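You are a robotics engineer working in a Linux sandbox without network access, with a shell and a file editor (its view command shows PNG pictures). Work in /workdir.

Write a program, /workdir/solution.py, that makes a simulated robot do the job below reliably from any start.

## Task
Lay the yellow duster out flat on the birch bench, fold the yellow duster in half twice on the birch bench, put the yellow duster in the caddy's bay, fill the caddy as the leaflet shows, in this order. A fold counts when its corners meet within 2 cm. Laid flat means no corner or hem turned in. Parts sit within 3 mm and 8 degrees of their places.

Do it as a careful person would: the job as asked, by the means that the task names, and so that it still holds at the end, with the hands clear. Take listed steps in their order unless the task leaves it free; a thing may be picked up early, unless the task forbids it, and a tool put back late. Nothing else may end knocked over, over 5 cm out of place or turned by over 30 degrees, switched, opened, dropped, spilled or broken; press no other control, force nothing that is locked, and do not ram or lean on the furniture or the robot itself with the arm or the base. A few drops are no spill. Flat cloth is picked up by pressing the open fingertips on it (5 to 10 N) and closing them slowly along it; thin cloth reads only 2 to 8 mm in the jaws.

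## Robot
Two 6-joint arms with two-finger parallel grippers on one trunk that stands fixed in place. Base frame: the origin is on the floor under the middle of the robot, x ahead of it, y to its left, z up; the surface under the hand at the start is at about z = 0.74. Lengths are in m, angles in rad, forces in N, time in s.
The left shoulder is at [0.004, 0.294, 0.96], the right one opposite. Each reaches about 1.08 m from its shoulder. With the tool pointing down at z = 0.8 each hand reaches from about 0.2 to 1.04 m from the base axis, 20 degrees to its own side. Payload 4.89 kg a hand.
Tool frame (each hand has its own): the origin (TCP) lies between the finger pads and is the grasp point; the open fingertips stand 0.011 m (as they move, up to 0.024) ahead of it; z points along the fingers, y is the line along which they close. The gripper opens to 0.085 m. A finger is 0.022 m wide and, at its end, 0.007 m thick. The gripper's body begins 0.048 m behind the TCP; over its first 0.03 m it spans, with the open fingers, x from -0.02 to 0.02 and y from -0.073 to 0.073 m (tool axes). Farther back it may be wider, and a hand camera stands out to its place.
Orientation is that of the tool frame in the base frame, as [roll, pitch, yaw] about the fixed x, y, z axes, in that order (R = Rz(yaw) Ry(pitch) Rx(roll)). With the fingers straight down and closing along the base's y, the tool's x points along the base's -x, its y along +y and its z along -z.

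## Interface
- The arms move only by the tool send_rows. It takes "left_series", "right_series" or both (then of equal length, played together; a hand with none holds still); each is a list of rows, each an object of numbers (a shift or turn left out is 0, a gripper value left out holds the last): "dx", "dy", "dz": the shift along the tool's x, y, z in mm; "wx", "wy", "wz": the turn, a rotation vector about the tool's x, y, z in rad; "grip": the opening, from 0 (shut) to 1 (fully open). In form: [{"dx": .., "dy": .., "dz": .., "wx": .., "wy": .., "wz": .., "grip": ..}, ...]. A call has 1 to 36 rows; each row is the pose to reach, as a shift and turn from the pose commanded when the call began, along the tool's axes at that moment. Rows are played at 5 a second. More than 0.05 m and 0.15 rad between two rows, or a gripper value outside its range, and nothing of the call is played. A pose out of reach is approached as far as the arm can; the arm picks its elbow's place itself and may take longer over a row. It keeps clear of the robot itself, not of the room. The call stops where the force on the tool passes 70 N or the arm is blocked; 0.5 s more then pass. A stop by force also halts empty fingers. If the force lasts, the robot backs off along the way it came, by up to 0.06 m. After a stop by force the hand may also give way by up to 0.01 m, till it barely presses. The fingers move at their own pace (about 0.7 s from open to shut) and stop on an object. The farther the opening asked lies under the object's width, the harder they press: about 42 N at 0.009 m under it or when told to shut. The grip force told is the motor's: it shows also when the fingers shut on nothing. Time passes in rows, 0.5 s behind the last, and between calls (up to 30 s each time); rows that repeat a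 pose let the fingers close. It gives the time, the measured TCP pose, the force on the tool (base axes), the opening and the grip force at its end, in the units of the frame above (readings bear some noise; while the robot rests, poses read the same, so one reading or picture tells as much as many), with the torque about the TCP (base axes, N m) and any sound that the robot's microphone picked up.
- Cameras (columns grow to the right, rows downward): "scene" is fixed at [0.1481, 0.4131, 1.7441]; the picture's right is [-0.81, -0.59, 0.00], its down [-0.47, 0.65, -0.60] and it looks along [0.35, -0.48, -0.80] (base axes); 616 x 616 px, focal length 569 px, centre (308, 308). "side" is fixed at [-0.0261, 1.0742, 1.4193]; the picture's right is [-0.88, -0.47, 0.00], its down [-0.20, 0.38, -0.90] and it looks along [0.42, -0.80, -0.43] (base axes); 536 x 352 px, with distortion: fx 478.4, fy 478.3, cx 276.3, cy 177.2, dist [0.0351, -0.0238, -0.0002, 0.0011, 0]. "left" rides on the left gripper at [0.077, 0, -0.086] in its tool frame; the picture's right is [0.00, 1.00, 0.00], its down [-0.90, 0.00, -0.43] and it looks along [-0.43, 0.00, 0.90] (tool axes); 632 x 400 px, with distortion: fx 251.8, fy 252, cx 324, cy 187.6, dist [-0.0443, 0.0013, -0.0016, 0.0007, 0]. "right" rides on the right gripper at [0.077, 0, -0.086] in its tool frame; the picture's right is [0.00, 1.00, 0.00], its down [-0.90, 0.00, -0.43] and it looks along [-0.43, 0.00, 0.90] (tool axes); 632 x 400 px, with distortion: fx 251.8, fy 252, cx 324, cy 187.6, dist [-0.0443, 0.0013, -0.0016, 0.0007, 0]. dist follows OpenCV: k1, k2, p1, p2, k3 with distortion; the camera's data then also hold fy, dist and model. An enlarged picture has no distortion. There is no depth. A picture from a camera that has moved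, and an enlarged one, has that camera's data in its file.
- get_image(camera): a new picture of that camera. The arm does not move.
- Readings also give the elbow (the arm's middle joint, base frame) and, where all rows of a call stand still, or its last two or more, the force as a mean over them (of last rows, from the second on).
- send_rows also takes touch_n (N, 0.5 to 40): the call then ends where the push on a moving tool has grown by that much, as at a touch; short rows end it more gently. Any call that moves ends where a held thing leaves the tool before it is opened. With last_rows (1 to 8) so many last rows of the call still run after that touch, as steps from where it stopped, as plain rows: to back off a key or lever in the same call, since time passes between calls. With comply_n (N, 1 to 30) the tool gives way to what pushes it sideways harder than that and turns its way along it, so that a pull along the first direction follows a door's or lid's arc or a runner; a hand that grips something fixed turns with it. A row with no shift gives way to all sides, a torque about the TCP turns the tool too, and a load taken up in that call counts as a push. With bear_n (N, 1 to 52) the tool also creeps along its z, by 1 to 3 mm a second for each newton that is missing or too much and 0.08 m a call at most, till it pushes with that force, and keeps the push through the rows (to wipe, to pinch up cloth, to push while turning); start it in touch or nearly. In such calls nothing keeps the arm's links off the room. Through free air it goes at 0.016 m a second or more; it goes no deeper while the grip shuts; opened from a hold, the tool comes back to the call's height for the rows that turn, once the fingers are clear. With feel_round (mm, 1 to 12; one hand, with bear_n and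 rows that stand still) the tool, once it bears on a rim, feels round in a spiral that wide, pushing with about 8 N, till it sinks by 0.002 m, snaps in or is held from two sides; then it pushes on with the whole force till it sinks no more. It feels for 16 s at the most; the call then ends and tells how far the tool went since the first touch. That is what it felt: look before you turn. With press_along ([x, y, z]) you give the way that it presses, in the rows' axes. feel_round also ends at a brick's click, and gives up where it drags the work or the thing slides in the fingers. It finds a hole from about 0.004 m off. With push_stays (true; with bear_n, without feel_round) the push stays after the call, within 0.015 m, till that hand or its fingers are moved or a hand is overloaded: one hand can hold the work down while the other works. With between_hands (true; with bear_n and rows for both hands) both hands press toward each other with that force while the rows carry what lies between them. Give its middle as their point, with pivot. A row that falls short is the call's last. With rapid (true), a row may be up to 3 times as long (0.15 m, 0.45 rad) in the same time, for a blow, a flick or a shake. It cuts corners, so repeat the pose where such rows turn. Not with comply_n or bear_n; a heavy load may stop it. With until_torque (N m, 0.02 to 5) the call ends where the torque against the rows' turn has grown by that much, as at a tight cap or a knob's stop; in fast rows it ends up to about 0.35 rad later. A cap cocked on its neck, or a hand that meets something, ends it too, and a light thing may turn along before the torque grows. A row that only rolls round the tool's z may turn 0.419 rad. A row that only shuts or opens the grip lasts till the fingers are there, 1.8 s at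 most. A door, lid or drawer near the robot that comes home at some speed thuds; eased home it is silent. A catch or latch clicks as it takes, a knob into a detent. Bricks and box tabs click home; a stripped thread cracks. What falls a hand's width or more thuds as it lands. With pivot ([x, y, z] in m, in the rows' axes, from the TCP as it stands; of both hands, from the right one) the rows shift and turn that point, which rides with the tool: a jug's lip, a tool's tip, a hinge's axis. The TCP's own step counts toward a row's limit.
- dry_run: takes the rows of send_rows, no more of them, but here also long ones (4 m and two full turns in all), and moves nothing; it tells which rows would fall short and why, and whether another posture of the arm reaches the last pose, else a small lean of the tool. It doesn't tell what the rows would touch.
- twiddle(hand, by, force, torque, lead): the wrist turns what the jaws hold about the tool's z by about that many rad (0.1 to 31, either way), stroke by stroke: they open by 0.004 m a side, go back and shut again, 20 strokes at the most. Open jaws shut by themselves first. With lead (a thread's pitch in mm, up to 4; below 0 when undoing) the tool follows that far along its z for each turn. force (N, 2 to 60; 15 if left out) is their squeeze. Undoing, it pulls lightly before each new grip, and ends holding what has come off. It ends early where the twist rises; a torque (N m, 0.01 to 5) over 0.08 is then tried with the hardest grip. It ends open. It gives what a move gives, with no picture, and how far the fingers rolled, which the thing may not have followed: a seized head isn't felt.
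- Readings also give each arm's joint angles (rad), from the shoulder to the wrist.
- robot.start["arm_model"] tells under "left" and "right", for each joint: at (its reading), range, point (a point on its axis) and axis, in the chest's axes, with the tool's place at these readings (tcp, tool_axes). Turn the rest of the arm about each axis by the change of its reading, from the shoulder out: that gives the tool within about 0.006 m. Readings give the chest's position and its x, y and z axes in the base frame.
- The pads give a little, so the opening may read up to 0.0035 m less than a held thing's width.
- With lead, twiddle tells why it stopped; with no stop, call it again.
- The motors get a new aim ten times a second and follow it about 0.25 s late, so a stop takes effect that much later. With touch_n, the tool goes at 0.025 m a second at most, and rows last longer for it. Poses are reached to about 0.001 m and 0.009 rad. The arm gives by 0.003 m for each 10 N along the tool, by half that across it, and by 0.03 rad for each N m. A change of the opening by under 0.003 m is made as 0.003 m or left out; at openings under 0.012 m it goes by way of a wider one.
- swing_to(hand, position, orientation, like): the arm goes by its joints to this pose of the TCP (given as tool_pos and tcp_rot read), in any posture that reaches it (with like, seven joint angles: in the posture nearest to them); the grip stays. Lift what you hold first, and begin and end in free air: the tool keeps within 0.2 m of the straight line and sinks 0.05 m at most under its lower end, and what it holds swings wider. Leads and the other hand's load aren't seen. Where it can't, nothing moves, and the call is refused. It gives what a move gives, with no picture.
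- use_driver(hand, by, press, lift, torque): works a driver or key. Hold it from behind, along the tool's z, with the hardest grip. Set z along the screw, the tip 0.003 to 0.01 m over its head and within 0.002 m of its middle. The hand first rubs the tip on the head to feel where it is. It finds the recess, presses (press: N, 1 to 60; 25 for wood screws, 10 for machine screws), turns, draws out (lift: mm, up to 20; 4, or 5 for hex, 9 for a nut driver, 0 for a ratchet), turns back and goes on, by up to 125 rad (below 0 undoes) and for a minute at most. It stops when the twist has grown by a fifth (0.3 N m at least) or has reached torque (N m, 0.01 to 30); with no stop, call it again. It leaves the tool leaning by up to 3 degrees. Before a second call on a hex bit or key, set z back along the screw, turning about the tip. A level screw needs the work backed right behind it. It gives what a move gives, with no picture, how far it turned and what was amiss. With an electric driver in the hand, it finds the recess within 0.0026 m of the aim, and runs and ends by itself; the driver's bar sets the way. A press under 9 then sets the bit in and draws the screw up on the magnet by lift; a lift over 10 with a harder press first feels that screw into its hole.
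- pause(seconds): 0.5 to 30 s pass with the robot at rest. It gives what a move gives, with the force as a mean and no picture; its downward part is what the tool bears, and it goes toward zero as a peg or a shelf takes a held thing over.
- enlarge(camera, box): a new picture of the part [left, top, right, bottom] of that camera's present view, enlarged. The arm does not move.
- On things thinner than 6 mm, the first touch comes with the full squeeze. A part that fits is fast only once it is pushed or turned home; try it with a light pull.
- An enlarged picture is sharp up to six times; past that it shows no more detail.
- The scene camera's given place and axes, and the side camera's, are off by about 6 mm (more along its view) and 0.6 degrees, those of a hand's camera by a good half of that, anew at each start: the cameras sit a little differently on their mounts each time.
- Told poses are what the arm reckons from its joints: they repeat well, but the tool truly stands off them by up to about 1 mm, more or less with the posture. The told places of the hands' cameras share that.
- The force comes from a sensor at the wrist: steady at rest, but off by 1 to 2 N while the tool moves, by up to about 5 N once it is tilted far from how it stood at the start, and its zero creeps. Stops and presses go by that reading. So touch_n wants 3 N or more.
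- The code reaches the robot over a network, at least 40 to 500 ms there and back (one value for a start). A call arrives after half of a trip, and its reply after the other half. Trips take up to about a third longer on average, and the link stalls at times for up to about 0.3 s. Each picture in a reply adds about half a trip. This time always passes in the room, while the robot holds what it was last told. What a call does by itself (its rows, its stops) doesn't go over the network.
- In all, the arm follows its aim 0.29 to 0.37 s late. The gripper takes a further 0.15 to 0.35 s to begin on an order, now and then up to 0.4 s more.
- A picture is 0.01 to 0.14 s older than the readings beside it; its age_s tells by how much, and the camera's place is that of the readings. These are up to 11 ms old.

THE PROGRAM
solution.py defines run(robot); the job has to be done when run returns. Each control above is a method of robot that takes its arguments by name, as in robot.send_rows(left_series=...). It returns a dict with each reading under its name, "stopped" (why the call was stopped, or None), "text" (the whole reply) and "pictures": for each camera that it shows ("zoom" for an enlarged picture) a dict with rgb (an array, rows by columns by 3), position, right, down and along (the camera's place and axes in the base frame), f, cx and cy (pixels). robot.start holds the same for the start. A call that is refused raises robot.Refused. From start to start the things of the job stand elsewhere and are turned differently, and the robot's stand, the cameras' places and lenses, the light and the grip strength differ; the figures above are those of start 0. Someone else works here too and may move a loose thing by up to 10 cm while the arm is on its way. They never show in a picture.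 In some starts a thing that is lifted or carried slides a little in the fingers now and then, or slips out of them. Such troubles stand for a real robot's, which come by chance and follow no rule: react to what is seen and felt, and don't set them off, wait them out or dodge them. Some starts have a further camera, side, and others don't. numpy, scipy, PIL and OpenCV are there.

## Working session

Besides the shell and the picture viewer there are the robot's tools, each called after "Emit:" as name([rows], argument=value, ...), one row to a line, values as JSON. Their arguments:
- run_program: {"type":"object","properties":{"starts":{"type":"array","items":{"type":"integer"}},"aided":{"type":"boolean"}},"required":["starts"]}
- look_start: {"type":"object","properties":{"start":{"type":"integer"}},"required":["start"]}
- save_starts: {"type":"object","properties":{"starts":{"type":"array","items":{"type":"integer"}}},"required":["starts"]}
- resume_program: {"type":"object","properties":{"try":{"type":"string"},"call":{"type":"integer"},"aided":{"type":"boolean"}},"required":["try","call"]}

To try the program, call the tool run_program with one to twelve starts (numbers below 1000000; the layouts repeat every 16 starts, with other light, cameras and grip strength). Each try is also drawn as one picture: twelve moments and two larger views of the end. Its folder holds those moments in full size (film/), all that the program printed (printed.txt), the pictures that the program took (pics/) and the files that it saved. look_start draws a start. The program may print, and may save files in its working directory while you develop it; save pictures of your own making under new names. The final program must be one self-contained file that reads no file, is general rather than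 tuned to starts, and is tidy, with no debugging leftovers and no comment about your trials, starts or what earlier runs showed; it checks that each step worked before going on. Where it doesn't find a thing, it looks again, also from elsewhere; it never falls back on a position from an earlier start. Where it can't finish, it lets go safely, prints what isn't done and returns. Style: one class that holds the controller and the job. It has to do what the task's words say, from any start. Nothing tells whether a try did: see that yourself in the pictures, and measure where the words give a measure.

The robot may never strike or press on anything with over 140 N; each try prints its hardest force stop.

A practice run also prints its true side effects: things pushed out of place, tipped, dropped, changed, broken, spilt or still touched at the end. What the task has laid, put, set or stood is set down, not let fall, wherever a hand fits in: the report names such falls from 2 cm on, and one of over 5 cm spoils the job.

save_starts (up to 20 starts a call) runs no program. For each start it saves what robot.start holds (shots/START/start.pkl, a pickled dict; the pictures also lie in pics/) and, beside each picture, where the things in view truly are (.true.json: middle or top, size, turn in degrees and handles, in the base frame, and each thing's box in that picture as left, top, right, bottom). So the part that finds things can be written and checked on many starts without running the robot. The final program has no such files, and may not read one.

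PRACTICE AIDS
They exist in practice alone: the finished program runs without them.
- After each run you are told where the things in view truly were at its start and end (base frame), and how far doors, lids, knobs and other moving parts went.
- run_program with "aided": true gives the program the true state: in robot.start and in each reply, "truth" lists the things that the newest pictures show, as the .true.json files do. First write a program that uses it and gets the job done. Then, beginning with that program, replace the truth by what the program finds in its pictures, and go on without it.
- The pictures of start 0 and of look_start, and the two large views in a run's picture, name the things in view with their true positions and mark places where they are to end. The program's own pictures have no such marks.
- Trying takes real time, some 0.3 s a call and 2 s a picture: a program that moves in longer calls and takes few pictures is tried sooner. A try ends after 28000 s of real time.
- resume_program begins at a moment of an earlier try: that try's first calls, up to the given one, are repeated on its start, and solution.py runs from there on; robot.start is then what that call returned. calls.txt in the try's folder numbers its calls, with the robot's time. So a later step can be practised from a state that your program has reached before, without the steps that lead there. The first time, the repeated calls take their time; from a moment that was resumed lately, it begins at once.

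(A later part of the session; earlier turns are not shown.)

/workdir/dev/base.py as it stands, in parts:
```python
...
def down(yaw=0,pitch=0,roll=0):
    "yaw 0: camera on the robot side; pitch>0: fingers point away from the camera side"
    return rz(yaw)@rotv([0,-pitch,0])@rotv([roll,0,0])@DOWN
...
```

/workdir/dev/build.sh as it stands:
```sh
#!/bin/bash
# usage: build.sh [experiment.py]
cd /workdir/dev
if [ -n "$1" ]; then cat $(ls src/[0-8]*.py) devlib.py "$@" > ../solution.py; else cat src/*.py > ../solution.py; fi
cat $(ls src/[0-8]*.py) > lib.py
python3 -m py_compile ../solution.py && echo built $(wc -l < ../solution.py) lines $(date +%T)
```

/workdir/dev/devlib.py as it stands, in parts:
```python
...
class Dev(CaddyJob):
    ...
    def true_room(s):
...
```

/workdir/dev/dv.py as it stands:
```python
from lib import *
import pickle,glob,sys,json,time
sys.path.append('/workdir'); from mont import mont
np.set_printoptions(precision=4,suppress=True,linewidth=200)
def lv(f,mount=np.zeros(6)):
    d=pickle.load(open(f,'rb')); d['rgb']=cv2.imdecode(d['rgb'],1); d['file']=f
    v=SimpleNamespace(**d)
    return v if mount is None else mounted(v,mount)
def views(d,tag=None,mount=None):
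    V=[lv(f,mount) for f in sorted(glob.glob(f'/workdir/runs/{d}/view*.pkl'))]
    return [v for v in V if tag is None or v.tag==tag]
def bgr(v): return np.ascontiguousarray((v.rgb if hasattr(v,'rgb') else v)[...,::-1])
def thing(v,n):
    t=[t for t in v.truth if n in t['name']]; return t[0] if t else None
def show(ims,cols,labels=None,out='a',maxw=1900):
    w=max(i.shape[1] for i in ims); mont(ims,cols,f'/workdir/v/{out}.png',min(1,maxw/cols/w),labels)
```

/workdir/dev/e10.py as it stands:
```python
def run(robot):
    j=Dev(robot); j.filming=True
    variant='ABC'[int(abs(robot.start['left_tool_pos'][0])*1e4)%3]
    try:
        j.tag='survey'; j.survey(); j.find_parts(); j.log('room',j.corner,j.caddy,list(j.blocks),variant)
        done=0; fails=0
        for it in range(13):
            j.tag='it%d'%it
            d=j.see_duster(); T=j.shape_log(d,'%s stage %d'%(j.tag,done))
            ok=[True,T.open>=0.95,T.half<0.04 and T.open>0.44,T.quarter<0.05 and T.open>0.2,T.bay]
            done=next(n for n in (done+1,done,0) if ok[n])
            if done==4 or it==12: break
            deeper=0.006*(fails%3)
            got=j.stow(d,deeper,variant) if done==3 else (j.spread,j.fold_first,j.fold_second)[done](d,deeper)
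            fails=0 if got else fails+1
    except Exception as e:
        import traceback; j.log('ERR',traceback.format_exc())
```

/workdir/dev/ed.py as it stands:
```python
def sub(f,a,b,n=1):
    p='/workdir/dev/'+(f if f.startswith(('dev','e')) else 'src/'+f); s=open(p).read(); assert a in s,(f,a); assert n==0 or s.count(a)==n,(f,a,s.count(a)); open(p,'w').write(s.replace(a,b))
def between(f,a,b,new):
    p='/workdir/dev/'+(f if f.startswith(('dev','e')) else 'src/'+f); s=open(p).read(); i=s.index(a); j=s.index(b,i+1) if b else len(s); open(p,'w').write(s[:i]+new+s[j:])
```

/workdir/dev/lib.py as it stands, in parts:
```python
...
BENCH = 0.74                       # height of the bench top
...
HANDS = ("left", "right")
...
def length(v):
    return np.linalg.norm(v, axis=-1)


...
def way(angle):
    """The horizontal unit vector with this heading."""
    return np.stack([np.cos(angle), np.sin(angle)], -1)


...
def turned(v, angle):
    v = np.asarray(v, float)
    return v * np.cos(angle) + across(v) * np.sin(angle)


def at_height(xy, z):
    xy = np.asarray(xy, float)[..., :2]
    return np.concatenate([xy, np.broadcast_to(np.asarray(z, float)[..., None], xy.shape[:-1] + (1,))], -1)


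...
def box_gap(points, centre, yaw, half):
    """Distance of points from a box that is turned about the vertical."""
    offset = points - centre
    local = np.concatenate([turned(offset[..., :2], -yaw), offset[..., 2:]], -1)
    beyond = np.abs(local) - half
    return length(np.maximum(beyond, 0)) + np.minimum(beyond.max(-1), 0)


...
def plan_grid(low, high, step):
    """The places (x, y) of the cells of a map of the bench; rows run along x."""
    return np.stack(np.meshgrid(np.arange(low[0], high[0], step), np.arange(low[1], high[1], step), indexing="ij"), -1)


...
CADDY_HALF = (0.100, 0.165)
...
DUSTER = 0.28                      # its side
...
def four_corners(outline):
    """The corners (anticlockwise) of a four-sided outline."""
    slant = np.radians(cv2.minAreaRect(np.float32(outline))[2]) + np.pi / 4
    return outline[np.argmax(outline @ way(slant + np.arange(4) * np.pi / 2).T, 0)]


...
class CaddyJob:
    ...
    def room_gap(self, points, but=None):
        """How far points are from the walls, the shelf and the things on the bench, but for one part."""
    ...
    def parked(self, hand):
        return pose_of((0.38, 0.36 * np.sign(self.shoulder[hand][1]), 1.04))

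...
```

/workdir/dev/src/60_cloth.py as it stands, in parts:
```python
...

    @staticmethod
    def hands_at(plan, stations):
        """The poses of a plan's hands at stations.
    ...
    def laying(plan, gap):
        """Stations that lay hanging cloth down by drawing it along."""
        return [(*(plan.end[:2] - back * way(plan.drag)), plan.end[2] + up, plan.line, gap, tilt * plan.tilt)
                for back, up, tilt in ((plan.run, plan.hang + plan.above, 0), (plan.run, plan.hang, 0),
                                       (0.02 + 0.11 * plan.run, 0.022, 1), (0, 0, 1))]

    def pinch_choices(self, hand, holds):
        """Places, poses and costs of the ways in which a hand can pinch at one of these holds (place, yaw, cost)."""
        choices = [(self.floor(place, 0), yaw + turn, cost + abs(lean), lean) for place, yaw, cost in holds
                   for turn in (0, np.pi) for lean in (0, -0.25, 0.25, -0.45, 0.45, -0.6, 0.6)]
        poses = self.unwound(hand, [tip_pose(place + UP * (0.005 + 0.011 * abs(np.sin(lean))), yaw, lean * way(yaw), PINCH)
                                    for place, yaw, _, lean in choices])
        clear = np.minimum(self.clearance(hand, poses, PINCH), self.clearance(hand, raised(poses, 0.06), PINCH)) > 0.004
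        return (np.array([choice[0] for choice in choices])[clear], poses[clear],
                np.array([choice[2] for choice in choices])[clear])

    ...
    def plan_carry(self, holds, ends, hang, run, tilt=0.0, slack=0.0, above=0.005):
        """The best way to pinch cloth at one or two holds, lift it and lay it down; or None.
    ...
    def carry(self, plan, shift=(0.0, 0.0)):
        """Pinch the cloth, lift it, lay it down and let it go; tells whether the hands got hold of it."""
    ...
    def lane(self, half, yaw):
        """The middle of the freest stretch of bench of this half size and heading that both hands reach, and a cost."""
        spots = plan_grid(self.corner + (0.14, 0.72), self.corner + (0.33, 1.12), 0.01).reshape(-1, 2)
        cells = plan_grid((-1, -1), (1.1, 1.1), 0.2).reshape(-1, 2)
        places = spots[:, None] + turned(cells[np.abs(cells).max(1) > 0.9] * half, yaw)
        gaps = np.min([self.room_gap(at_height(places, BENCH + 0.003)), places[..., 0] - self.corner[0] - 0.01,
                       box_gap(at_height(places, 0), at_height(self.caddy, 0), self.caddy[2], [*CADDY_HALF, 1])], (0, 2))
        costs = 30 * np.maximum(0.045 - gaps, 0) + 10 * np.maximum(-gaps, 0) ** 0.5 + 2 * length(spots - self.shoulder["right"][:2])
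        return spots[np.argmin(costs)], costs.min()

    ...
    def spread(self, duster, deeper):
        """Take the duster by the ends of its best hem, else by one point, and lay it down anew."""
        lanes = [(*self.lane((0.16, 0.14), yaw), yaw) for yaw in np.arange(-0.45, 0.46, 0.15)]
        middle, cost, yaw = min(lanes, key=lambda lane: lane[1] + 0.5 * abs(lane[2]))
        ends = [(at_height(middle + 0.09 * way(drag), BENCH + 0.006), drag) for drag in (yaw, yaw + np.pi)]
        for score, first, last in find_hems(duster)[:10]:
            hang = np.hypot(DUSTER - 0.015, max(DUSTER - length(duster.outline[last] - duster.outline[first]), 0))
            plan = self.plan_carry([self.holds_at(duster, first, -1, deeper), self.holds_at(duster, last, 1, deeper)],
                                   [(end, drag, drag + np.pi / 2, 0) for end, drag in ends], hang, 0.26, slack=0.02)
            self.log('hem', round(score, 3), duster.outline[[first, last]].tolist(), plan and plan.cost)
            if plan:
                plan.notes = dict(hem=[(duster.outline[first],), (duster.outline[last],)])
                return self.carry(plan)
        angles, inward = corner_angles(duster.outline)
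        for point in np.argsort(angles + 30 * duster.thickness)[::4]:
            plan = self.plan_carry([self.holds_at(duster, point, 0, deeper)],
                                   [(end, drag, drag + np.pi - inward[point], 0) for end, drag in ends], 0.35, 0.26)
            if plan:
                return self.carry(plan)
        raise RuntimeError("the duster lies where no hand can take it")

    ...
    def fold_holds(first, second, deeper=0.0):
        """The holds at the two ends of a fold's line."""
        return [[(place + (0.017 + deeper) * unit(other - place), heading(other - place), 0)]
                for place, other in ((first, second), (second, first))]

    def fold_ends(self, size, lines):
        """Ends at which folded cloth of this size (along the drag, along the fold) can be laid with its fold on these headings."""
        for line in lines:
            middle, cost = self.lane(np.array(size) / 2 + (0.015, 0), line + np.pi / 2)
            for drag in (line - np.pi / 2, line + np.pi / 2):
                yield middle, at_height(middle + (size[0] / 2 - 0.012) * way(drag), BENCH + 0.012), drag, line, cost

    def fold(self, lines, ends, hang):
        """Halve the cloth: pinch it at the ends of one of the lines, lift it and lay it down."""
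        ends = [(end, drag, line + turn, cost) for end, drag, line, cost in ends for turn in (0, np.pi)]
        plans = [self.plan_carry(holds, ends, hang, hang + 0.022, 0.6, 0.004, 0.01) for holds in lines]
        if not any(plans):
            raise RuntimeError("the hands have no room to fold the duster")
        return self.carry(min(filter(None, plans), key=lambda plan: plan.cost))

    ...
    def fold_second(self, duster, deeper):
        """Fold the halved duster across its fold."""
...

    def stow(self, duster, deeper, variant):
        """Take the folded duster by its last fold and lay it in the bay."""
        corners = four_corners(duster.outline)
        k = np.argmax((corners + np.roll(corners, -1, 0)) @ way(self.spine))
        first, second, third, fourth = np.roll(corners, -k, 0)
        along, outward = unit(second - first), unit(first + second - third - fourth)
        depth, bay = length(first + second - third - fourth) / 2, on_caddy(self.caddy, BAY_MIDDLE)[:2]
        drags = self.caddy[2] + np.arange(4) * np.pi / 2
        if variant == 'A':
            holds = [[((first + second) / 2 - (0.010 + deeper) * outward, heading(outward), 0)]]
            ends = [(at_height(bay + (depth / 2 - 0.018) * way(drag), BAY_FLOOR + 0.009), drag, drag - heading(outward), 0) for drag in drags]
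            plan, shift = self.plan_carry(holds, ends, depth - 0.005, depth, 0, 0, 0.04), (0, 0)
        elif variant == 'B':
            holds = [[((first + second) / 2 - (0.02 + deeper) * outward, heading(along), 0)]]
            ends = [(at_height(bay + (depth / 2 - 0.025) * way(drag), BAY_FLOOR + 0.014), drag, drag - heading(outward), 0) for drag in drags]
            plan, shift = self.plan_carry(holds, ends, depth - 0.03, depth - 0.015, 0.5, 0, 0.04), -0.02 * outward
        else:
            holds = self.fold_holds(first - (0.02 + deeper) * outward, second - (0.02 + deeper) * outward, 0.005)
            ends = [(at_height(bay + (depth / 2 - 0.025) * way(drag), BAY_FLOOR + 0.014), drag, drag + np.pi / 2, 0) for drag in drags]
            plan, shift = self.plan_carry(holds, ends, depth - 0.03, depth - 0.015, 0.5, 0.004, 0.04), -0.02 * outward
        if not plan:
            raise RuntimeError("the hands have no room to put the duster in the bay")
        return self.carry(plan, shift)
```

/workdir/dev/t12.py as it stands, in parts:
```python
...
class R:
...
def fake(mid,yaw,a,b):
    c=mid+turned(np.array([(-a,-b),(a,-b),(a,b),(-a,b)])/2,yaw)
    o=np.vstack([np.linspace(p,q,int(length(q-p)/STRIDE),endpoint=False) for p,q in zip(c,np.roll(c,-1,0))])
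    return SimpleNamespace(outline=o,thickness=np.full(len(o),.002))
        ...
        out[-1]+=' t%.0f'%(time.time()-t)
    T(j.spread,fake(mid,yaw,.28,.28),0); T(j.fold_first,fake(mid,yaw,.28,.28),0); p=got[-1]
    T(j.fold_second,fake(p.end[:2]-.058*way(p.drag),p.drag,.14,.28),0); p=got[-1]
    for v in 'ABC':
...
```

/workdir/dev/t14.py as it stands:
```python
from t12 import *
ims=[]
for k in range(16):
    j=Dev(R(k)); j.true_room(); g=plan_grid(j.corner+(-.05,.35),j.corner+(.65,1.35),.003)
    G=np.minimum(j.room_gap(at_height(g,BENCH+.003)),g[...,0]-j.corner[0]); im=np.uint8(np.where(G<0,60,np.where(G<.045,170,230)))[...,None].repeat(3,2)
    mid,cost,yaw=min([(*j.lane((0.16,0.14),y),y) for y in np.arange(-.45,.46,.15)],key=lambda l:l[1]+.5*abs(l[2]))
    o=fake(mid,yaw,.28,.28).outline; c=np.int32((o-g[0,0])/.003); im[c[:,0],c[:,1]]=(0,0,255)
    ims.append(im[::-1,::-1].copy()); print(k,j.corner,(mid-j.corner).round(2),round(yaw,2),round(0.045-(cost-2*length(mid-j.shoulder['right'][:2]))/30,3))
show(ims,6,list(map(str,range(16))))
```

```bash
cd /workdir/dev; python3 - <<'E'
from ed import *
f='60_cloth.py'
between(f,"    @staticmethod\n    def laying","    def pinch_choices",'''    def laying(self, plan, gap):
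        """Stations that lay hanging cloth down by drawing it along; it never hangs beyond the bench's edge."""
        return [(*np.maximum(plan.end[:2] - back * way(plan.drag), self.corner + 0.03), plan.end[2] + up, plan.line, gap, tilt * plan.tilt)
                for back, up, tilt in ((plan.run, plan.hang + plan.above, 0), (plan.run, plan.hang, 0), (0.04, 0.022, 1), (0, 0, 1))]

''')
between(f,"        spots = plan_grid(self.corner + (0.14","        return spots[",'''        spots = plan_grid(self.corner + (0.13, 0.72), self.corner + (0.31, 1.08), 0.0075).reshape(-1, 2)
        cells = plan_grid((-1, -1), (1.01, 1.01), 0.125).reshape(-1, 2)
        places = spots[:, None] + turned(cells[np.abs(cells).max(1) > 0.9] * half, yaw)
        gaps = np.min([self.room_gap(at_height(places, BENCH + 0.003)), 0.6 * (places[..., 0] - self.corner[0]) + 0.008,
                       box_gap(at_height(places, 0), at_height(self.caddy, 0), self.caddy[2], [*CADDY_HALF, 1])], (0, 2))
        costs = 40 * np.maximum(0.05 - gaps, 0) + 2 * length(spots - self.shoulder["right"][:2])
''')
sub(f,"self.lane((0.16, 0.14), yaw)","self.lane(DUSTER / 2, yaw)")
sub(f,"np.hypot(DUSTER - 0.015,","np.hypot(DUSTER - 0.025,")
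sub(f,"[(end, drag, drag + np.pi / 2, 0) for end, drag in ends], hang, 0.26,","[(end, drag, drag + np.pi / 2, cost) for end, drag, cost in ends], hang, 0.27,")
sub(f,"inward[point], 0) for end, drag in ends], 0.35, 0.26)","inward[point], cost) for end, drag, cost in ends], 0.35, 0.27)")
sub(f,"""        ends = [(at_height(middle + 0.09 * way(drag), BENCH + 0.006), drag) for drag in (yaw, yaw + np.pi)]
""","""        ends = [(at_height(middle + 0.09 * way(drag), BENCH + 0.006), drag, 20 * max(self.corner[0] + 0.03 + 0.18 * np.cos(drag) - middle[0], 0))
                for drag in (yaw, yaw + np.pi)]
""")
sub(f,"np.array(size) / 2 + (0.015, 0)","np.array(size) / 2")
E
./build.sh e10.py; sed -i 's/j.lane((0.16,0.14),y)/j.lane(0.14,y)/' t12.py t14.py; cat > t16.py <<'E'
from t12 import *
rng=np.random.default_rng(0)
for k in map(int,sys.argv[1:]):
    j=Dev(R(k)); j.log=lambda *a:0; j.true_room(); j.aim={h:j.parked(h) for h in HANDS}; got=[]; j.carry=lambda p,*a:got.append(p); out=[]
    for line in (35,50,65,90,110,125,140,155,170):
        mid,cost=j.lane(np.array([.07,.14]),np.radians(line+90)); n=0; c=[]
        for t in range(3):
            try: j.fold_second(fake(mid+rng.normal(0,.012,2),np.radians(line+90+rng.normal(0,4)),.135,.28),0); n+=1; c.append(got[-1].cost)
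            except RuntimeError: pass
        out.append('%d:%d %.1f/%.1f'%(line,n,cost,np.mean(c) if c else 0))
    print(k,' | '.join(out))
E
timeout 550 python3 t16.py 0 1 4 5 8 > /tmp/a.txt & timeout 550 python3 t16.py 10 12 13 15 11 > /tmp/b.txt; wait; cat /tmp/a.txt /tmp/b.txt
```

```text
built 1744 lines 16:41:36
0 35:3 2.1/1.9 | 50:3 2.2/1.9 | 65:0 2.3/0.0 | 90:3 1.9/2.6 | 110:3 1.9/2.5 | 125:3 1.9/2.3 | 140:3 1.9/2.1 | 155:3 1.8/1.9 | 170:3 1.8/1.8
1 35:3 1.8/1.6 | 50:3 1.8/1.6 | 65:3 1.7/1.7 | 90:3 1.7/1.9 | 110:3 1.7/2.1 | 125:3 1.7/2.0 | 140:3 1.9/1.7 | 155:3 1.9/1.7 | 170:3 1.8/1.6
4 35:3 1.9/1.7 | 50:2 1.9/1.7 | 65:1 1.9/2.6 | 90:3 1.7/2.2 | 110:3 1.8/2.2 | 125:3 1.8/2.1 | 140:3 1.8/2.0 | 155:3 1.8/1.7 | 170:3 1.8/1.7
5 35:3 1.8/1.7 | 50:0 1.8/0.0 | 65:0 1.8/0.0 | 90:3 1.8/2.3 | 110:3 1.8/2.3 | 125:3 1.9/2.1 | 140:3 1.8/1.9 | 155:3 1.8/1.7 | 170:3 1.8/1.7
8 35:3 2.0/1.6 | 50:3 2.1/1.6 | 65:3 2.1/1.6 | 90:3 1.6/1.8 | 110:3 1.7/2.1 | 125:3 1.7/2.0 | 140:3 1.8/1.9 | 155:3 1.7/1.6 | 170:3 1.8/1.6
10 35:3 2.1/1.6 | 50:3 2.1/1.6 | 65:3 2.1/1.7 | 90:3 1.7/1.9 | 110:3 1.8/2.1 | 125:3 1.9/2.1 | 140:3 1.9/1.9 | 155:3 2.1/1.7 | 170:3 2.1/1.6
12 35:3 1.8/1.6 | 50:1 1.8/1.7 | 65:3 1.8/2.0 | 90:3 1.7/2.1 | 110:3 1.8/2.2 | 125:3 1.8/2.1 | 140:3 1.8/1.9 | 155:3 1.8/1.7 | 170:3 1.7/1.7
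13 35:3 2.4/1.9 | 50:3 2.5/1.9 | 65:2 2.5/2.9 | 90:3 1.9/2.6 | 110:3 1.9/2.5 | 125:3 2.0/2.3 | 140:3 1.9/2.1 | 155:3 1.8/1.9 | 170:3 1.8/1.8
15 35:3 1.9/1.8 | 50:0 1.9/0.0 | 65:1 1.9/2.8 | 90:3 1.8/2.4 | 110:3 1.8/2.4 | 125:3 1.8/2.1 | 140:3 1.8/2.0 | 155:3 1.8/1.8 | 170:3 1.7/1.7
11 35:3 1.7/1.5 | 50:3 1.7/1.6 | 65:3 1.7/1.6 | 90:3 1.6/1.8 | 110:3 1.7/2.1 | 125:3 1.7/2.0 | 140:3 1.7/1.9 | 155:3 1.8/1.6 | 170:3 1.8/1.6
```

```bash
cd /workdir/dev; python3 - <<'E'
from ed import *
f='60_cloth.py'
between(f,"    def fold_ends","    def stow",'''    def fold(self, duster, deeper, folds):
        """Halve the duster, which has so many folds: pinch it at the ends of the new fold, lift it and lay it down.

        A first fold is laid at a slant, which gives the two arms room for the second.
        """
        corners, ends = four_corners(duster.outline), []
        middles = (corners + np.roll(corners, 1, 0)) / 2
        lines = sorted([middles[::2], middles[1::2]], key=lambda line: length(line[1] - line[0]))[:2 - folds]
        best = np.radians(110 if folds else 130)
        for line in best + np.radians([-40, -20, 0, 20]):
            middle, cost = self.lane(np.array([DUSTER / 4, DUSTER / (4 if folds else 2)]), line + np.pi / 2)
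            ends += [(at_height(middle + (DUSTER / 4 - 0.012) * way(drag), BENCH + 0.012), drag, line + turn, cost + 0.8 * abs(line - best))
                     for drag in (line - np.pi / 2, line + np.pi / 2) for turn in (0, np.pi)]
        plans = [self.plan_carry(self.fold_holds(*line, deeper + 0.003 * folds), ends, DUSTER / 2, DUSTER / 2 + 0.022, 0.6, 0.004, 0.01)
                 for line in lines]
        if not any(plans):
            raise RuntimeError("the hands have no room to fold the duster")
        return self.carry(min(filter(None, plans), key=lambda plan: plan.cost))

''')
sub('e10.py',"(j.spread,j.fold_first,j.fold_second)[done](d,deeper)","j.fold(d,deeper,done-1) if done else j.spread(d,deeper)")
E
sed -i 's/T(j.fold_first,fake(mid,yaw,.28,.28),0)/T(j.fold,fake(mid,yaw,.28,.28),0,0)/; s/T(j.fold_second,fake(p.end\[:2\]-.058\*way(p.drag),p.drag,.14,.28),0)/T(j.fold,fake(p.end[:2]-.058*way(p.drag),p.drag,.14,.28),0,1)/; s/0.045-(cost-2\*length(mid-j.shoulder\[.right.\]\[:2\]))\/30/0.05-(cost-2*length(mid-j.shoulder["right"][:2]))\/40/' t12.py
./build.sh e10.py
python3 t12.py 0 1 2 3 4 5 6 7 > /tmp/a.txt & python3 t12.py 8 9 10 11 12 13 14 15 > /tmp/b.txt; wait; cat /tmp/a.txt /tmp/b.txt | sed 's/ t0//g'
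```

```text
built 1729 lines 16:42:41
0 lane [0.15 0.99] gap 0.015 -0.00 | c-0.0 l89 d-180 s[0, 0.25] t1 | c2.1 l89 d-180 s[0.5, 0.25] t2 | c2.7 l90 d0 s[0.5, 0.25] t1 | c0.1 l-39 d-39 s[0, 0] | c0.3 l-39 d-39 s[0, 0] | c0.1 l50 d-39 s[0, 0.25]
1 lane [0.21 0.86] gap 0.050 -0.00 | c-0.3 l90 d-180 s[0, 0.45] t1 | c1.9 l90 d0 s[0, 0] t1 | c2.1 l90 d0 s[0, 0.25] t1 | c0.0 l-3 d-3 s[0, 0] | c0.2 l-3 d-3 s[0, 0] | c-0.1 l86 d-3 s[0, 0.25]
2 lane [0.21 0.91] gap 0.043 -0.00 | c-0.3 l90 d-180 s[0, 0.25] t1 | c1.7 l109 d20 s[0, 0.45] t1 | c2.1 l110 d20 s[0.25, 0.25] | c0.1 l-13 d6 s[0, 0] | c0.2 l-13 d6 s[0, 0] | c-0.0 l96 d6 s[0, 0.25]
3 lane [0.21 0.85] gap 0.050 -0.00 | c-0.3 l90 d-180 s[0, 0.45] t1 | c1.9 l90 d0 s[0, 0] t1 | c2.2 l90 d0 s[0, 0.25] t1 | c0.0 l-1 d-1 s[0, 0] | c0.2 l-1 d-1 s[0, 0] | c-0.1 l88 d-1 s[0, 0.25]
4 lane [0.17 0.94] gap 0.029 -0.00 | c-0.3 l90 d-180 s[0, 0.25] t1 | c2.0 l90 d0 s[0, 0.25] t1 | c2.6 l90 d0 s[0, 0.6] t1 | c0.0 l5 d5 s[0, 0] | c0.2 l5 d5 s[0, 0] | c-0.1 l95 d5 s[0, 0.25]
5 lane [0.21 0.9 ] gap 0.048 -0.00 | c-0.3 l90 d-180 s[0, 0.45] t1 | c2.0 l90 d0 s[0, 0.25] t1 | c2.6 l90 d0 s[0, 0.6] t1 | c0.0 l0 d0 s[0, 0] | c0.2 l0 d0 s[0, 0] | c-0.1 l90 d0 s[0, 0.25]
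6 lane [0.23 0.9 ] gap 0.049 -0.15 | c-0.3 l81 d171 s[0, 0] t1 | c1.8 l110 d20 s[0, 0.6] t1 | c2.1 l110 d20 s[0, 0.45] | c0.1 l-29 d-9 s[0, 0] | c0.2 l-29 d-9 s[0, 0] | c0.0 l80 d-9 s[0, 0.25]
7 lane [0.21 0.88] gap 0.050 -0.00 | c-0.3 l90 d-180 s[0, 0.25] t1 | c1.9 l90 d0 s[0, 0] t1 | c2.0 l130 d-140 s[0, 0.25] | c0.2 l-43 d176 s[0, 0] | c0.2 l-43 d176 s[0, 0] | c0.1 l86 d176 s[0, 0.25]
8 lane [0.17 0.96] gap 0.024 -0.00 | c-0.3 l89 d-180 s[0, 0] t1 | c1.9 l89 d0 s[0, 0] t2 | c1.8 l110 d20 s[0, 0.25] | c0.1 l-13 d6 s[0, 0] | c0.2 l-13 d6 s[0, 0] | c-0.0 l96 d6 s[0, 0.25]
9 lane [0.21 0.87] gap 0.050 -0.00 | c-0.3 l90 d-180 s[0, 0.45] t1 | c1.9 l90 d0 s[0, 0] t1 | c2.2 l90 d0 s[0.25, 0] t1 | c0.0 l2 d2 s[0, 0] | c0.2 l2 d2 s[0, 0] | c-0.1 l92 d2 s[0, 0.25]
10 lane [0.18 0.95] gap 0.025 -0.00 | c-0.3 l90 d-180 s[0, 0] t1 | c1.9 l90 d0 s[0, 0] t1 | c2.1 l90 d0 s[0.25, 0] | c0.0 l-3 d-3 s[0, 0] | c0.2 l-3 d-3 s[0, 0] | c-0.1 l86 d-3 s[0, 0.25]
11 lane [0.21 0.89] gap 0.046 -0.00 | c-0.3 l90 d-180 s[0, 0.25] t1 | c1.7 l109 d20 s[0, 0.45] t1 | c2.1 l110 d20 s[0, 0.45] | c0.1 l-24 d-4 s[0, 0] | c0.2 l-24 d-4 s[0, 0] | c0.0 l85 d-4 s[0, 0.25]
12 lane [0.18 0.92] gap 0.033 -0.00 | c-0.3 l90 d-180 s[0, 0.25] t1 | c1.9 l90 d0 s[0, 0] t1 | c2.2 l90 d0 s[0.25, 0] | c0.0 l4 d4 s[0, 0] | c0.2 l4 d4 s[0, 0] | c-0.1 l94 d4 s[0, 0.25]
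13 lane [0.15 1.01] gap 0.008 -0.00 | c-0.3 l90 d-180 s[0, 0.25] t1 | c2.1 l90 d-180 s[0.5, 0.25] t2 | c2.7 l90 d0 s[0.5, 0.25] t1 | c0.1 l-35 d-35 s[0, 0] | c0.3 l-35 d-35 s[0, 0] | c0.1 l54 d-35 s[0, 0.25]
14 lane [0.21 0.87] gap 0.050 -0.00 | c-0.3 l90 d-180 s[0, 0.25] t1 | c1.7 l109 d-160 s[0, 0] t1 | c2.0 l110 d20 s[0, 0.45] | c0.1 l-20 d0 s[0, 0] | c0.4 l70 d90 s[0, 0] | c-0.0 l90 d0 s[0, 0]
15 lane [0.22 0.92] gap 0.043 -0.15 | c-0.3 l81 d171 s[0, 0.25] t1 | c2.0 l90 d0 s[0, 0.25] t1 | c2.6 l90 d0 s[0.5, 0.25] t1 | c0.0 l-8 d-8 s[0, 0] | c0.2 l-8 d-8 s[0, 0] | c-0.0 l81 d-8 s[0, 0.25]
```

Emit:
run_program(starts=[16,17,19,20,21,24,26,29], aided=true)

```text
start 16: the program ran to its end; ended at 743 s after 305 calls; force stops 0; side effects: none; picture: runs/016_start16/film.png
truly, at the start (base frame, m): yellow duster middle [0.462, 0.335, 0.758], its own corners [[0.462, 0.3, 0.741], [0.361, 0.349, 0.751], [0.391, 0.268, 0.77], [0.593, 0.308, 0.741]], 29% lying open; birch bench top [0.685, 0.07, 0.74], turned 90.0 degrees; caddy's bay top [0.522, 0.105, 0.747], turned -40.0 degrees; finishing caddy middle [0.479, 0.053, 0.754], turned -40.0 degrees; pine stain bottle middle [0.529, -0.273, 0.783], turned -105.0 degrees; cherry stain bottle middle [0.432, -0.406, 0.752], turned 2.0 degrees; mahogany stain bottle middle [0.37, -0.171, 0.783], turned -170.0 degrees; walnut stain bottle middle [0.302, -0.306, 0.752], turned -90.0 degrees; ebony stain bottle middle [0.435, -0.335, 0.783], turned 110.0 degrees; clear wax jar middle [0.374, -0.246, 0.772], turned -3.0 degrees; dark wax jar middle [0.51, -0.205, 0.772], turned -90.0 degrees; gilt cream jar middle [0.44, -0.27, 0.772], turned -90.0 degrees; stubby wax brush middle [0.58, -0.238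, 0.81], turned -90.0 degrees; stubby wax brush middle [0.58, -0.302, 0.81], turned -90.0 degrees; caddy leaflet middle [0.799, 0.128, 0.873], turned -97.0 degrees; stain board middle [0.475, -0.27, 0.756], turned -90.0 degrees
truly, at the end (base frame, m): yellow duster middle [0.409, 0.381, 0.744], its own corners [[0.345, 0.516, 0.741], [0.329, 0.255, 0.741], [0.534, 0.24, 0.748], [0.508, 0.501, 0.761]], 78% lying open; birch bench top [0.685, 0.07, 0.74], turned 90.0 degrees; caddy's bay top [0.525, 0.101, 0.747], turned -41.0 degrees; finishing caddy middle [0.481, 0.05, 0.754], turned -41.0 degrees; pine stain bottle middle [0.529, -0.273, 0.783], turned -105.0 degrees; cherry stain bottle middle [0.432, -0.406, 0.752], turned 2.0 degrees; mahogany stain bottle middle [0.37, -0.171, 0.783], turned -170.0 degrees; walnut stain bottle middle [0.302, -0.306, 0.752], turned -90.0 degrees; ebony stain bottle middle [0.435, -0.335, 0.783], turned 110.0 degrees; clear wax jar middle [0.374, -0.246, 0.772], turned -3.0 degrees; dark wax jar middle [0.51, -0.205, 0.772], turned -90.0 degrees; gilt cream jar middle [0.44, -0.27, 0.772], turned -90.0 degrees; stubby wax brush middle [0.58, -0.238, 0.81], turned -90.0 degrees; stubby wax brush middle [0.58, -0.302, 0.81], turned -90.0 degrees; stain board middle [0.475, -0.27, 0.756], turned -90.0 degrees; teal t-shirt middle [0.653, 0.595, 0.774], its own corners (two of the hem, then the upper outer ends) [[0.722, 0.595, 0.742], [0.666, 0.595, 0.741], [0.625, 0.689, 0.741], [0.712, 0.513, 0.745]], the middle of its top edge [0.562, 0.601, 0.741], 21% lying open

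start 17: the program ran to its end; ended at 803 s after 317 calls; force stops 0; side effects: none; picture: runs/016_start17/film.png
truly, at the start (base frame, m): yellow duster middle [0.619, 0.317, 0.757], its own corners [[0.61, 0.281, 0.741], [0.542, 0.321, 0.741], [0.64, 0.234, 0.753], [0.755, 0.308, 0.741]], 28% lying open; birch bench top [0.785, 0.07, 0.74], turned 90.0 degrees; caddy's bay top [0.663, -0.039, 0.747], turned -93.0 degrees; finishing caddy middle [0.596, -0.035, 0.754], turned -93.0 degrees; pine stain bottle middle [0.392, -0.202, 0.752], turned -85.0 degrees; cherry stain bottle middle [0.599, -0.264, 0.783], turned -96.0 degrees; mahogany stain bottle middle [0.449, -0.282, 0.783], turned 129.0 degrees; walnut stain bottle middle [0.746, -0.178, 0.752], turned -89.0 degrees; ebony stain bottle middle [0.479, -0.238, 0.783], turned -180.0 degrees; clear wax jar middle [0.476, -0.42, 0.759], turned -3.0 degrees; dark wax jar middle [0.569, -0.336, 0.772], turned 140.0 degrees; gilt cream jar middle [0.648, -0.364, 0.772], turned 82.0 degrees; stubby wax brush middle [0.68, -0.238, 0.81], turned -90.0 degrees; stubby wax brush middle [0.68, -0.302, 0.81], turned -90.0 degrees; stain board middle [0.575, -0.27, 0.756], turned -90.0 degrees; caddy leaflet middle [0.906, 0.075, 0.873], turned -86.0 degrees
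truly, at the end (base frame, m): yellow duster middle [0.651, 0.286, 0.747], its own corners [[0.594, 0.155, 0.741], [0.615, 0.184, 0.74], [0.712, 0.369, 0.753], [0.578, 0.415, 0.751]], 41% lying open; birch bench top [0.785, 0.07, 0.74], turned 90.0 degrees; caddy's bay top [0.663, -0.039, 0.747], turned -93.0 degrees; finishing caddy middle [0.596, -0.035, 0.754], turned -93.0 degrees; pine stain bottle middle [0.392, -0.202, 0.752], turned -85.0 degrees; cherry stain bottle middle [0.599, -0.264, 0.783], turned -96.0 degrees; mahogany stain bottle middle [0.449, -0.282, 0.783], turned 129.0 degrees; walnut stain bottle middle [0.746, -0.178, 0.752], turned -89.0 degrees; ebony stain bottle middle [0.479, -0.238, 0.783], turned -180.0 degrees; clear wax jar middle [0.476, -0.42, 0.759], turned -3.0 degrees; dark wax jar middle [0.569, -0.336, 0.772], turned 140.0 degrees; gilt cream jar middle [0.648, -0.364, 0.772], turned 82.0 degrees; stubby wax brush middle [0.68, -0.238, 0.81], turned -90.0 degrees; stubby wax brush middle [0.68, -0.302, 0.81], turned -90.0 degrees; teal t-shirt middle [0.753, 0.595, 0.774], its own corners (two of the hem, then the upper outer ends) [[0.822, 0.595, 0.742], [0.766, 0.595, 0.741], [0.725, 0.689, 0.741], [0.812, 0.513, 0.745]], the middle of its top edge [0.662, 0.601, 0.741], 21% lying open; stain board middle [0.575, -0.27, 0.756], turned -90.0 degrees

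start 19: the program ran to its end; ended at 796 s after 317 calls; force stops 0; side effects: none; picture: runs/016_start19/film.png
truly, at the start (base frame, m): yellow duster middle [0.637, 0.338, 0.758], its own corners [[0.622, 0.297, 0.741], [0.554, 0.33, 0.741], [0.678, 0.313, 0.776], [0.766, 0.309, 0.741]], 25% lying open; birch bench top [0.785, 0.07, 0.74], turned 90.0 degrees; caddy's bay top [0.643, -0.033, 0.747], turned -92.0 degrees; finishing caddy middle [0.576, -0.031, 0.754], turned -92.0 degrees; pine stain bottle middle [0.556, -0.332, 0.783], turned -113.0 degrees; cherry stain bottle middle [0.585, -0.413, 0.752], turned 0.0 degrees; mahogany stain bottle middle [0.475, -0.228, 0.783], turned 139.0 degrees; walnut stain bottle middle [0.523, -0.416, 0.752], turned -7.0 degrees; ebony stain bottle middle [0.407, -0.278, 0.752], turned -90.0 degrees; clear wax jar middle [0.406, -0.405, 0.759], turned -25.0 degrees; dark wax jar middle [0.748, -0.402, 0.759], turned -132.0 degrees; gilt cream jar middle [0.54, -0.27, 0.772], turned -90.0 degrees; stubby wax brush middle [0.68, -0.238, 0.81], turned -90.0 degrees; stubby wax brush middle [0.68, -0.302, 0.81], turned -90.0 degrees; stain board middle [0.575, -0.27, 0.756], turned -90.0 degrees; caddy leaflet middle [0.911, -0.036, 0.873], turned -97.0 degrees
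truly, at the end (base frame, m): yellow duster middle [0.594, 0.264, 0.747], its own corners [[0.674, 0.366, 0.741], [0.511, 0.334, 0.759], [0.49, 0.163, 0.741], [0.672, 0.155, 0.741]], 61% lying open; birch bench top [0.785, 0.07, 0.74], turned 90.0 degrees; caddy's bay top [0.642, -0.036, 0.747], turned -91.0 degrees; finishing caddy middle [0.575, -0.034, 0.754], turned -91.0 degrees; pine stain bottle middle [0.556, -0.332, 0.783], turned -113.0 degrees; cherry stain bottle middle [0.585, -0.413, 0.752], turned 0.0 degrees; mahogany stain bottle middle [0.475, -0.228, 0.783], turned 139.0 degrees; walnut stain bottle middle [0.523, -0.416, 0.752], turned -7.0 degrees; ebony stain bottle middle [0.407, -0.278, 0.752], turned -90.0 degrees; clear wax jar middle [0.406, -0.405, 0.759], turned -25.0 degrees; dark wax jar middle [0.748, -0.402, 0.759], turned -132.0 degrees; gilt cream jar middle [0.54, -0.27, 0.772], turned -90.0 degrees; stubby wax brush middle [0.68, -0.238, 0.81], turned -90.0 degrees; stubby wax brush middle [0.68, -0.302, 0.81], turned -90.0 degrees; stain board middle [0.575, -0.27, 0.756], turned -90.0 degrees; teal t-shirt middle [0.754, 0.595, 0.774], its own corners (two of the hem, then the upper outer ends) [[0.823, 0.595, 0.742], [0.766, 0.595, 0.741], [0.725, 0.689, 0.741], [0.813, 0.513, 0.745]], the middle of its top edge [0.663, 0.6, 0.741], 21% lying open

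start 20: the program ran to its end; ended at 805 s after 313 calls; force stops 0; side effects: none; picture: runs/016_start20/film.png
truly, at the start (base frame, m): yellow duster middle [0.628, 0.272, 0.755], its own corners [[0.626, 0.248, 0.741], [0.516, 0.257, 0.743], [0.605, 0.319, 0.77], [0.721, 0.241, 0.741]], 23% lying open; birch bench top [0.785, 0.02, 0.74], turned 90.0 degrees; caddy's bay top [0.65, 0.024, 0.747], turned -85.0 degrees; finishing caddy middle [0.583, 0.018, 0.754], turned -85.0 degrees; pine stain bottle middle [0.497, -0.31, 0.783], turned -16.0 degrees; cherry stain bottle middle [0.541, -0.235, 0.783], turned 113.0 degrees; mahogany stain bottle middle [0.59, -0.37, 0.783], turned 111.0 degrees; walnut stain bottle middle [0.632, -0.239, 0.783], turned -135.0 degrees; ebony stain bottle middle [0.699, -0.226, 0.783], turned 118.0 degrees; clear wax jar middle [0.496, -0.376, 0.772], turned -92.0 degrees; dark wax jar middle [0.632, -0.315, 0.772], turned -17.0 degrees; gilt cream jar middle [0.563, -0.314, 0.772], turned -92.0 degrees; stubby wax brush middle [0.704, -0.287, 0.81], turned -92.0 degrees; stubby wax brush middle [0.702, -0.351, 0.81], turned -92.0 degrees; stain board middle [0.598, -0.315, 0.756], turned -92.0 degrees; caddy leaflet middle [0.907, -0.069, 0.873], turned -90.0 degrees
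truly, at the end (base frame, m): yellow duster middle [0.554, 0.247, 0.747], its own corners [[0.676, 0.38, 0.752], [0.656, 0.149, 0.746], [0.456, 0.106, 0.741], [0.418, 0.353, 0.748]], 74% lying open; birch bench top [0.785, 0.02, 0.74], turned 90.0 degrees; caddy's bay top [0.634, -0.006, 0.747], turned -86.0 degrees; finishing caddy middle [0.567, -0.01, 0.754], turned -86.0 degrees; pine stain bottle middle [0.497, -0.31, 0.783], turned -16.0 degrees; cherry stain bottle middle [0.541, -0.235, 0.783], turned 113.0 degrees; mahogany stain bottle middle [0.59, -0.37, 0.783], turned 111.0 degrees; walnut stain bottle middle [0.632, -0.239, 0.783], turned -135.0 degrees; ebony stain bottle middle [0.699, -0.226, 0.783], turned 118.0 degrees; clear wax jar middle [0.496, -0.376, 0.772], turned -92.0 degrees; dark wax jar middle [0.632, -0.315, 0.772], turned -17.0 degrees; gilt cream jar middle [0.563, -0.314, 0.772], turned -92.0 degrees; stubby wax brush middle [0.704, -0.287, 0.81], turned -92.0 degrees; stubby wax brush middle [0.702, -0.351, 0.81], turned -92.0 degrees; teal t-shirt middle [0.753, 0.545, 0.774], its own corners (two of the hem, then the upper outer ends) [[0.822, 0.545, 0.742], [0.766, 0.546, 0.741], [0.725, 0.639, 0.741], [0.812, 0.463, 0.745]], the middle of its top edge [0.662, 0.551, 0.741], 21% lying open; stain board middle [0.598, -0.315, 0.756], turned -92.0 degrees

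start 21: the program ran to its end; ended at 862 s after 308 calls; force stops 0; side effects: none; picture: runs/016_start21/film.png
truly, at the start (base frame, m): yellow duster middle [0.561, 0.275, 0.756], its own corners [[0.574, 0.267, 0.741], [0.474, 0.256, 0.76], [0.479, 0.232, 0.757], [0.703, 0.279, 0.741]], 29% lying open; birch bench top [0.785, 0.07, 0.74], turned 90.0 degrees; caddy's bay top [0.665, 0.028, 0.747], turned -90.0 degrees; finishing caddy middle [0.598, 0.027, 0.754], turned -90.0 degrees; pine stain bottle middle [0.637, -0.41, 0.752], turned 6.0 degrees; cherry stain bottle middle [0.571, -0.368, 0.783], turned 6.0 degrees; mahogany stain bottle middle [0.395, -0.197, 0.752], turned -89.0 degrees; walnut stain bottle middle [0.631, -0.223, 0.783], turned 59.0 degrees; ebony stain bottle middle [0.568, -0.218, 0.783], turned 80.0 degrees; clear wax jar middle [0.394, -0.274, 0.759], turned -89.0 degrees; dark wax jar middle [0.762, -0.186, 0.759], turned 88.0 degrees; gilt cream jar middle [0.45, -0.343, 0.772], turned -163.0 degrees; stubby wax brush middle [0.68, -0.238, 0.81], turned -90.0 degrees; stubby wax brush middle [0.68, -0.302, 0.81], turned -90.0 degrees; caddy leaflet middle [0.924, 0.025, 0.873], turned -89.0 degrees; stain board middle [0.575, -0.27, 0.756], turned -90.0 degrees
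truly, at the end (base frame, m): yellow duster middle [0.585, 0.333, 0.743], its own corners [[0.715, 0.192, 0.746], [0.715, 0.46, 0.758], [0.462, 0.467, 0.741], [0.452, 0.208, 0.741]], 93% lying open; birch bench top [0.785, 0.07, 0.74], turned 90.0 degrees; caddy's bay top [0.665, 0.028, 0.747], turned -90.0 degrees; finishing caddy middle [0.598, 0.027, 0.754], turned -90.0 degrees; pine stain bottle middle [0.637, -0.41, 0.752], turned 6.0 degrees; cherry stain bottle middle [0.571, -0.368, 0.783], turned 6.0 degrees; mahogany stain bottle middle [0.395, -0.197, 0.752], turned -89.0 degrees; walnut stain bottle middle [0.631, -0.223, 0.783], turned 59.0 degrees; ebony stain bottle middle [0.568, -0.218, 0.783], turned 80.0 degrees; clear wax jar middle [0.394, -0.274, 0.759], turned -89.0 degrees; dark wax jar middle [0.762, -0.186, 0.759], turned 88.0 degrees; gilt cream jar middle [0.45, -0.343, 0.772], turned -163.0 degrees; stubby wax brush middle [0.68, -0.238, 0.81], turned -90.0 degrees; stubby wax brush middle [0.68, -0.302, 0.81], turned -90.0 degrees; teal t-shirt middle [0.753, 0.595, 0.774], its own corners (two of the hem, then the upper outer ends) [[0.822, 0.595, 0.742], [0.766, 0.595, 0.741], [0.725, 0.689, 0.741], [0.812, 0.513, 0.745]], the middle of its top edge [0.662, 0.601, 0.741], 21% lying open; stain board middle [0.575, -0.27, 0.756], turned -90.0 degrees

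start 24: the program ran to its end; ended at 815 s after 311 calls; force stops 0; side effects: none; picture: runs/016_start24/film.png
truly, at the start (base frame, m): yellow duster middle [0.491, 0.196, 0.756], its own corners [[0.501, 0.173, 0.751], [0.404, 0.172, 0.764], [0.41, 0.18, 0.758], [0.625, 0.194, 0.741]], 27% lying open; birch bench top [0.735, -0.03, 0.74], turned 90.0 degrees; caddy's bay top [0.549, -0.137, 0.747], turned -173.0 degrees; finishing caddy middle [0.541, -0.07, 0.754], turned -173.0 degrees; pine stain bottle middle [0.647, -0.507, 0.752], turned 5.0 degrees; cherry stain bottle middle [0.652, -0.28, 0.783], turned 148.0 degrees; mahogany stain bottle middle [0.487, -0.347, 0.783], turned 131.0 degrees; walnut stain bottle middle [0.508, -0.299, 0.783], turned -49.0 degrees; ebony stain bottle middle [0.562, -0.372, 0.783], turned -19.0 degrees; clear wax jar middle [0.391, -0.518, 0.759], turned 180.0 degrees; dark wax jar middle [0.488, -0.465, 0.772], turned 72.0 degrees; gilt cream jar middle [0.413, -0.377, 0.772], turned -62.0 degrees; stubby wax brush middle [0.63, -0.338, 0.81], turned -90.0 degrees; stubby wax brush middle [0.63, -0.402, 0.81], turned -90.0 degrees; caddy leaflet middle [0.857, -0.029, 0.873], turned -81.0 degrees; stain board middle [0.525, -0.37, 0.756], turned -90.0 degrees
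truly, at the end (base frame, m): yellow duster middle [0.503, 0.268, 0.745], its own corners [[0.367, 0.141, 0.741], [0.631, 0.145, 0.75], [0.601, 0.406, 0.741], [0.375, 0.372, 0.741]], 84% lying open; birch bench top [0.735, -0.03, 0.74], turned 90.0 degrees; caddy's bay top [0.549, -0.137, 0.747], turned -173.0 degrees; finishing caddy middle [0.541, -0.07, 0.754], turned -173.0 degrees; pine stain bottle middle [0.647, -0.507, 0.752], turned 5.0 degrees; cherry stain bottle middle [0.652, -0.28, 0.783], turned 148.0 degrees; mahogany stain bottle middle [0.487, -0.347, 0.783], turned 131.0 degrees; walnut stain bottle middle [0.508, -0.299, 0.783], turned -49.0 degrees; ebony stain bottle middle [0.562, -0.372, 0.783], turned -19.0 degrees; clear wax jar middle [0.391, -0.518, 0.759], turned 180.0 degrees; dark wax jar middle [0.488, -0.465, 0.772], turned 72.0 degrees; gilt cream jar middle [0.413, -0.377, 0.772], turned -62.0 degrees; stubby wax brush middle [0.63, -0.338, 0.81], turned -90.0 degrees; stubby wax brush middle [0.63, -0.402, 0.81], turned -90.0 degrees; stain board middle [0.525, -0.37, 0.756], turned -90.0 degrees; teal t-shirt middle [0.703, 0.495, 0.774], its own corners (two of the hem, then the upper outer ends) [[0.772, 0.495, 0.742], [0.716, 0.495, 0.741], [0.675, 0.589, 0.741], [0.762, 0.413, 0.745]], the middle of its top edge [0.612, 0.501, 0.741], 21% lying open

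start 26: the program ran to its end; ended at 924 s after 312 calls; force stops 0; side effects: none; picture: runs/016_start26/film.png
truly, at the start (base frame, m): yellow duster middle [0.517, 0.228, 0.756], its own corners [[0.521, 0.203, 0.744], [0.434, 0.223, 0.741], [0.528, 0.167, 0.766], [0.654, 0.203, 0.741]], 29% lying open; birch bench top [0.685, 0.02, 0.74], turned 90.0 degrees; caddy's bay top [0.417, -0.087, 0.747], turned 176.0 degrees; finishing caddy middle [0.421, -0.02, 0.754], turned 176.0 degrees; pine stain bottle middle [0.391, -0.357, 0.783], turned -82.0 degrees; cherry stain bottle middle [0.453, -0.412, 0.783], turned 93.0 degrees; mahogany stain bottle middle [0.458, -0.261, 0.783], turned -150.0 degrees; walnut stain bottle middle [0.558, -0.407, 0.783], turned 169.0 degrees; ebony stain bottle middle [0.488, -0.342, 0.783], turned -11.0 degrees; clear wax jar middle [0.376, -0.414, 0.772], turned 133.0 degrees; dark wax jar middle [0.593, -0.254, 0.772], turned -109.0 degrees; gilt cream jar middle [0.348, -0.249, 0.772], turned -50.0 degrees; stubby wax brush middle [0.583, -0.304, 0.81], turned -93.0 degrees; stubby wax brush middle [0.58, -0.368, 0.81], turned -93.0 degrees; stain board middle [0.477, -0.331, 0.756], turned -93.0 degrees; caddy leaflet middle [0.786, 0.079, 0.873], turned -83.0 degrees
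truly, at the end (base frame, m): yellow duster middle [0.452, 0.319, 0.743], its own corners [[0.332, 0.195, 0.752], [0.596, 0.199, 0.741], [0.557, 0.45, 0.761], [0.363, 0.435, 0.741]], 83% lying open; birch bench top [0.685, 0.02, 0.74], turned 90.0 degrees; caddy's bay top [0.417, -0.087, 0.747], turned 176.0 degrees; finishing caddy middle [0.421, -0.02, 0.754], turned 176.0 degrees; pine stain bottle middle [0.391, -0.357, 0.783], turned -82.0 degrees; cherry stain bottle middle [0.453, -0.412, 0.783], turned 93.0 degrees; mahogany stain bottle middle [0.458, -0.261, 0.783], turned -150.0 degrees; walnut stain bottle middle [0.558, -0.407, 0.783], turned 169.0 degrees; ebony stain bottle middle [0.488, -0.342, 0.783], turned -11.0 degrees; clear wax jar middle [0.376, -0.414, 0.772], turned 133.0 degrees; dark wax jar middle [0.593, -0.254, 0.772], turned -109.0 degrees; gilt cream jar middle [0.348, -0.249, 0.772], turned -50.0 degrees; stubby wax brush middle [0.583, -0.304, 0.81], turned -93.0 degrees; stubby wax brush middle [0.58, -0.368, 0.81], turned -93.0 degrees; stain board middle [0.477, -0.331, 0.756], turned -93.0 degrees; teal t-shirt middle [0.653, 0.545, 0.774], its own corners (two of the hem, then the upper outer ends) [[0.722, 0.545, 0.742], [0.666, 0.545, 0.741], [0.625, 0.639, 0.741], [0.712, 0.463, 0.745]], the middle of its top edge [0.562, 0.551, 0.741], 21% lying open

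start 29: the program ran to its end; ended at 548 s after 229 calls; force stops 0; side effects: none; picture: runs/016_start29/film.png
truly, at the start (base frame, m): yellow duster middle [0.498, 0.248, 0.759], its own corners [[0.512, 0.235, 0.741], [0.418, 0.231, 0.741], [0.429, 0.172, 0.748], [0.63, 0.217, 0.741]], 31% lying open; birch bench top [0.735, 0.02, 0.74], turned 90.0 degrees; caddy's bay top [0.571, 0.089, 0.747], turned -35.0 degrees; finishing caddy middle [0.532, 0.035, 0.754], turned -35.0 degrees; pine stain bottle middle [0.349, -0.236, 0.752], turned -91.0 degrees; cherry stain bottle middle [0.456, -0.35, 0.783], turned -90.0 degrees; mahogany stain bottle middle [0.493, -0.315, 0.783], turned 179.0 degrees; walnut stain bottle middle [0.408, -0.319, 0.783], turned -178.0 degrees; ebony stain bottle middle [0.456, -0.227, 0.783], turned 2.0 degrees; clear wax jar middle [0.394, -0.378, 0.772], turned -23.0 degrees; dark wax jar middle [0.52, -0.369, 0.772], turned -146.0 degrees; gilt cream jar middle [0.649, -0.392, 0.772], turned 92.0 degrees; stubby wax brush middle [0.63, -0.288, 0.81], turned -90.0 degrees; stubby wax brush middle [0.63, -0.352, 0.81], turned -90.0 degrees; caddy leaflet middle [0.858, 0.037, 0.873], turned -91.0 degrees; stain board middle [0.525, -0.32, 0.756], turned -90.0 degrees
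truly, at the end (base frame, m): yellow duster middle [0.454, 0.37, 0.749], its own corners [[0.561, 0.244, 0.745], [0.535, 0.495, 0.742], [0.375, 0.492, 0.75], [0.414, 0.253, 0.741]], 58% lying open; birch bench top [0.735, 0.02, 0.74], turned 90.0 degrees; caddy's bay top [0.568, 0.083, 0.747], turned -35.0 degrees; finishing caddy middle [0.53, 0.029, 0.754], turned -35.0 degrees; pine stain bottle middle [0.349, -0.236, 0.752], turned -91.0 degrees; mahogany stain bottle middle [0.493, -0.315, 0.783], turned 179.0 degrees; ebony stain bottle middle [0.456, -0.227, 0.783], turned 2.0 degrees; stubby wax brush middle [0.63, -0.288, 0.81], turned -90.0 degrees; stubby wax brush middle [0.63, -0.352, 0.81], turned -90.0 degrees; teal t-shirt middle [0.703, 0.545, 0.774], its own corners (two of the hem, then the upper outer ends) [[0.772, 0.545, 0.742], [0.716, 0.545, 0.741], [0.675, 0.639, 0.741], [0.762, 0.463, 0.745]], the middle of its top edge [0.612, 0.551, 0.741], 21% lying open; caddy leaflet middle [0.858, 0.037, 0.873], turned -91.0 degrees
```

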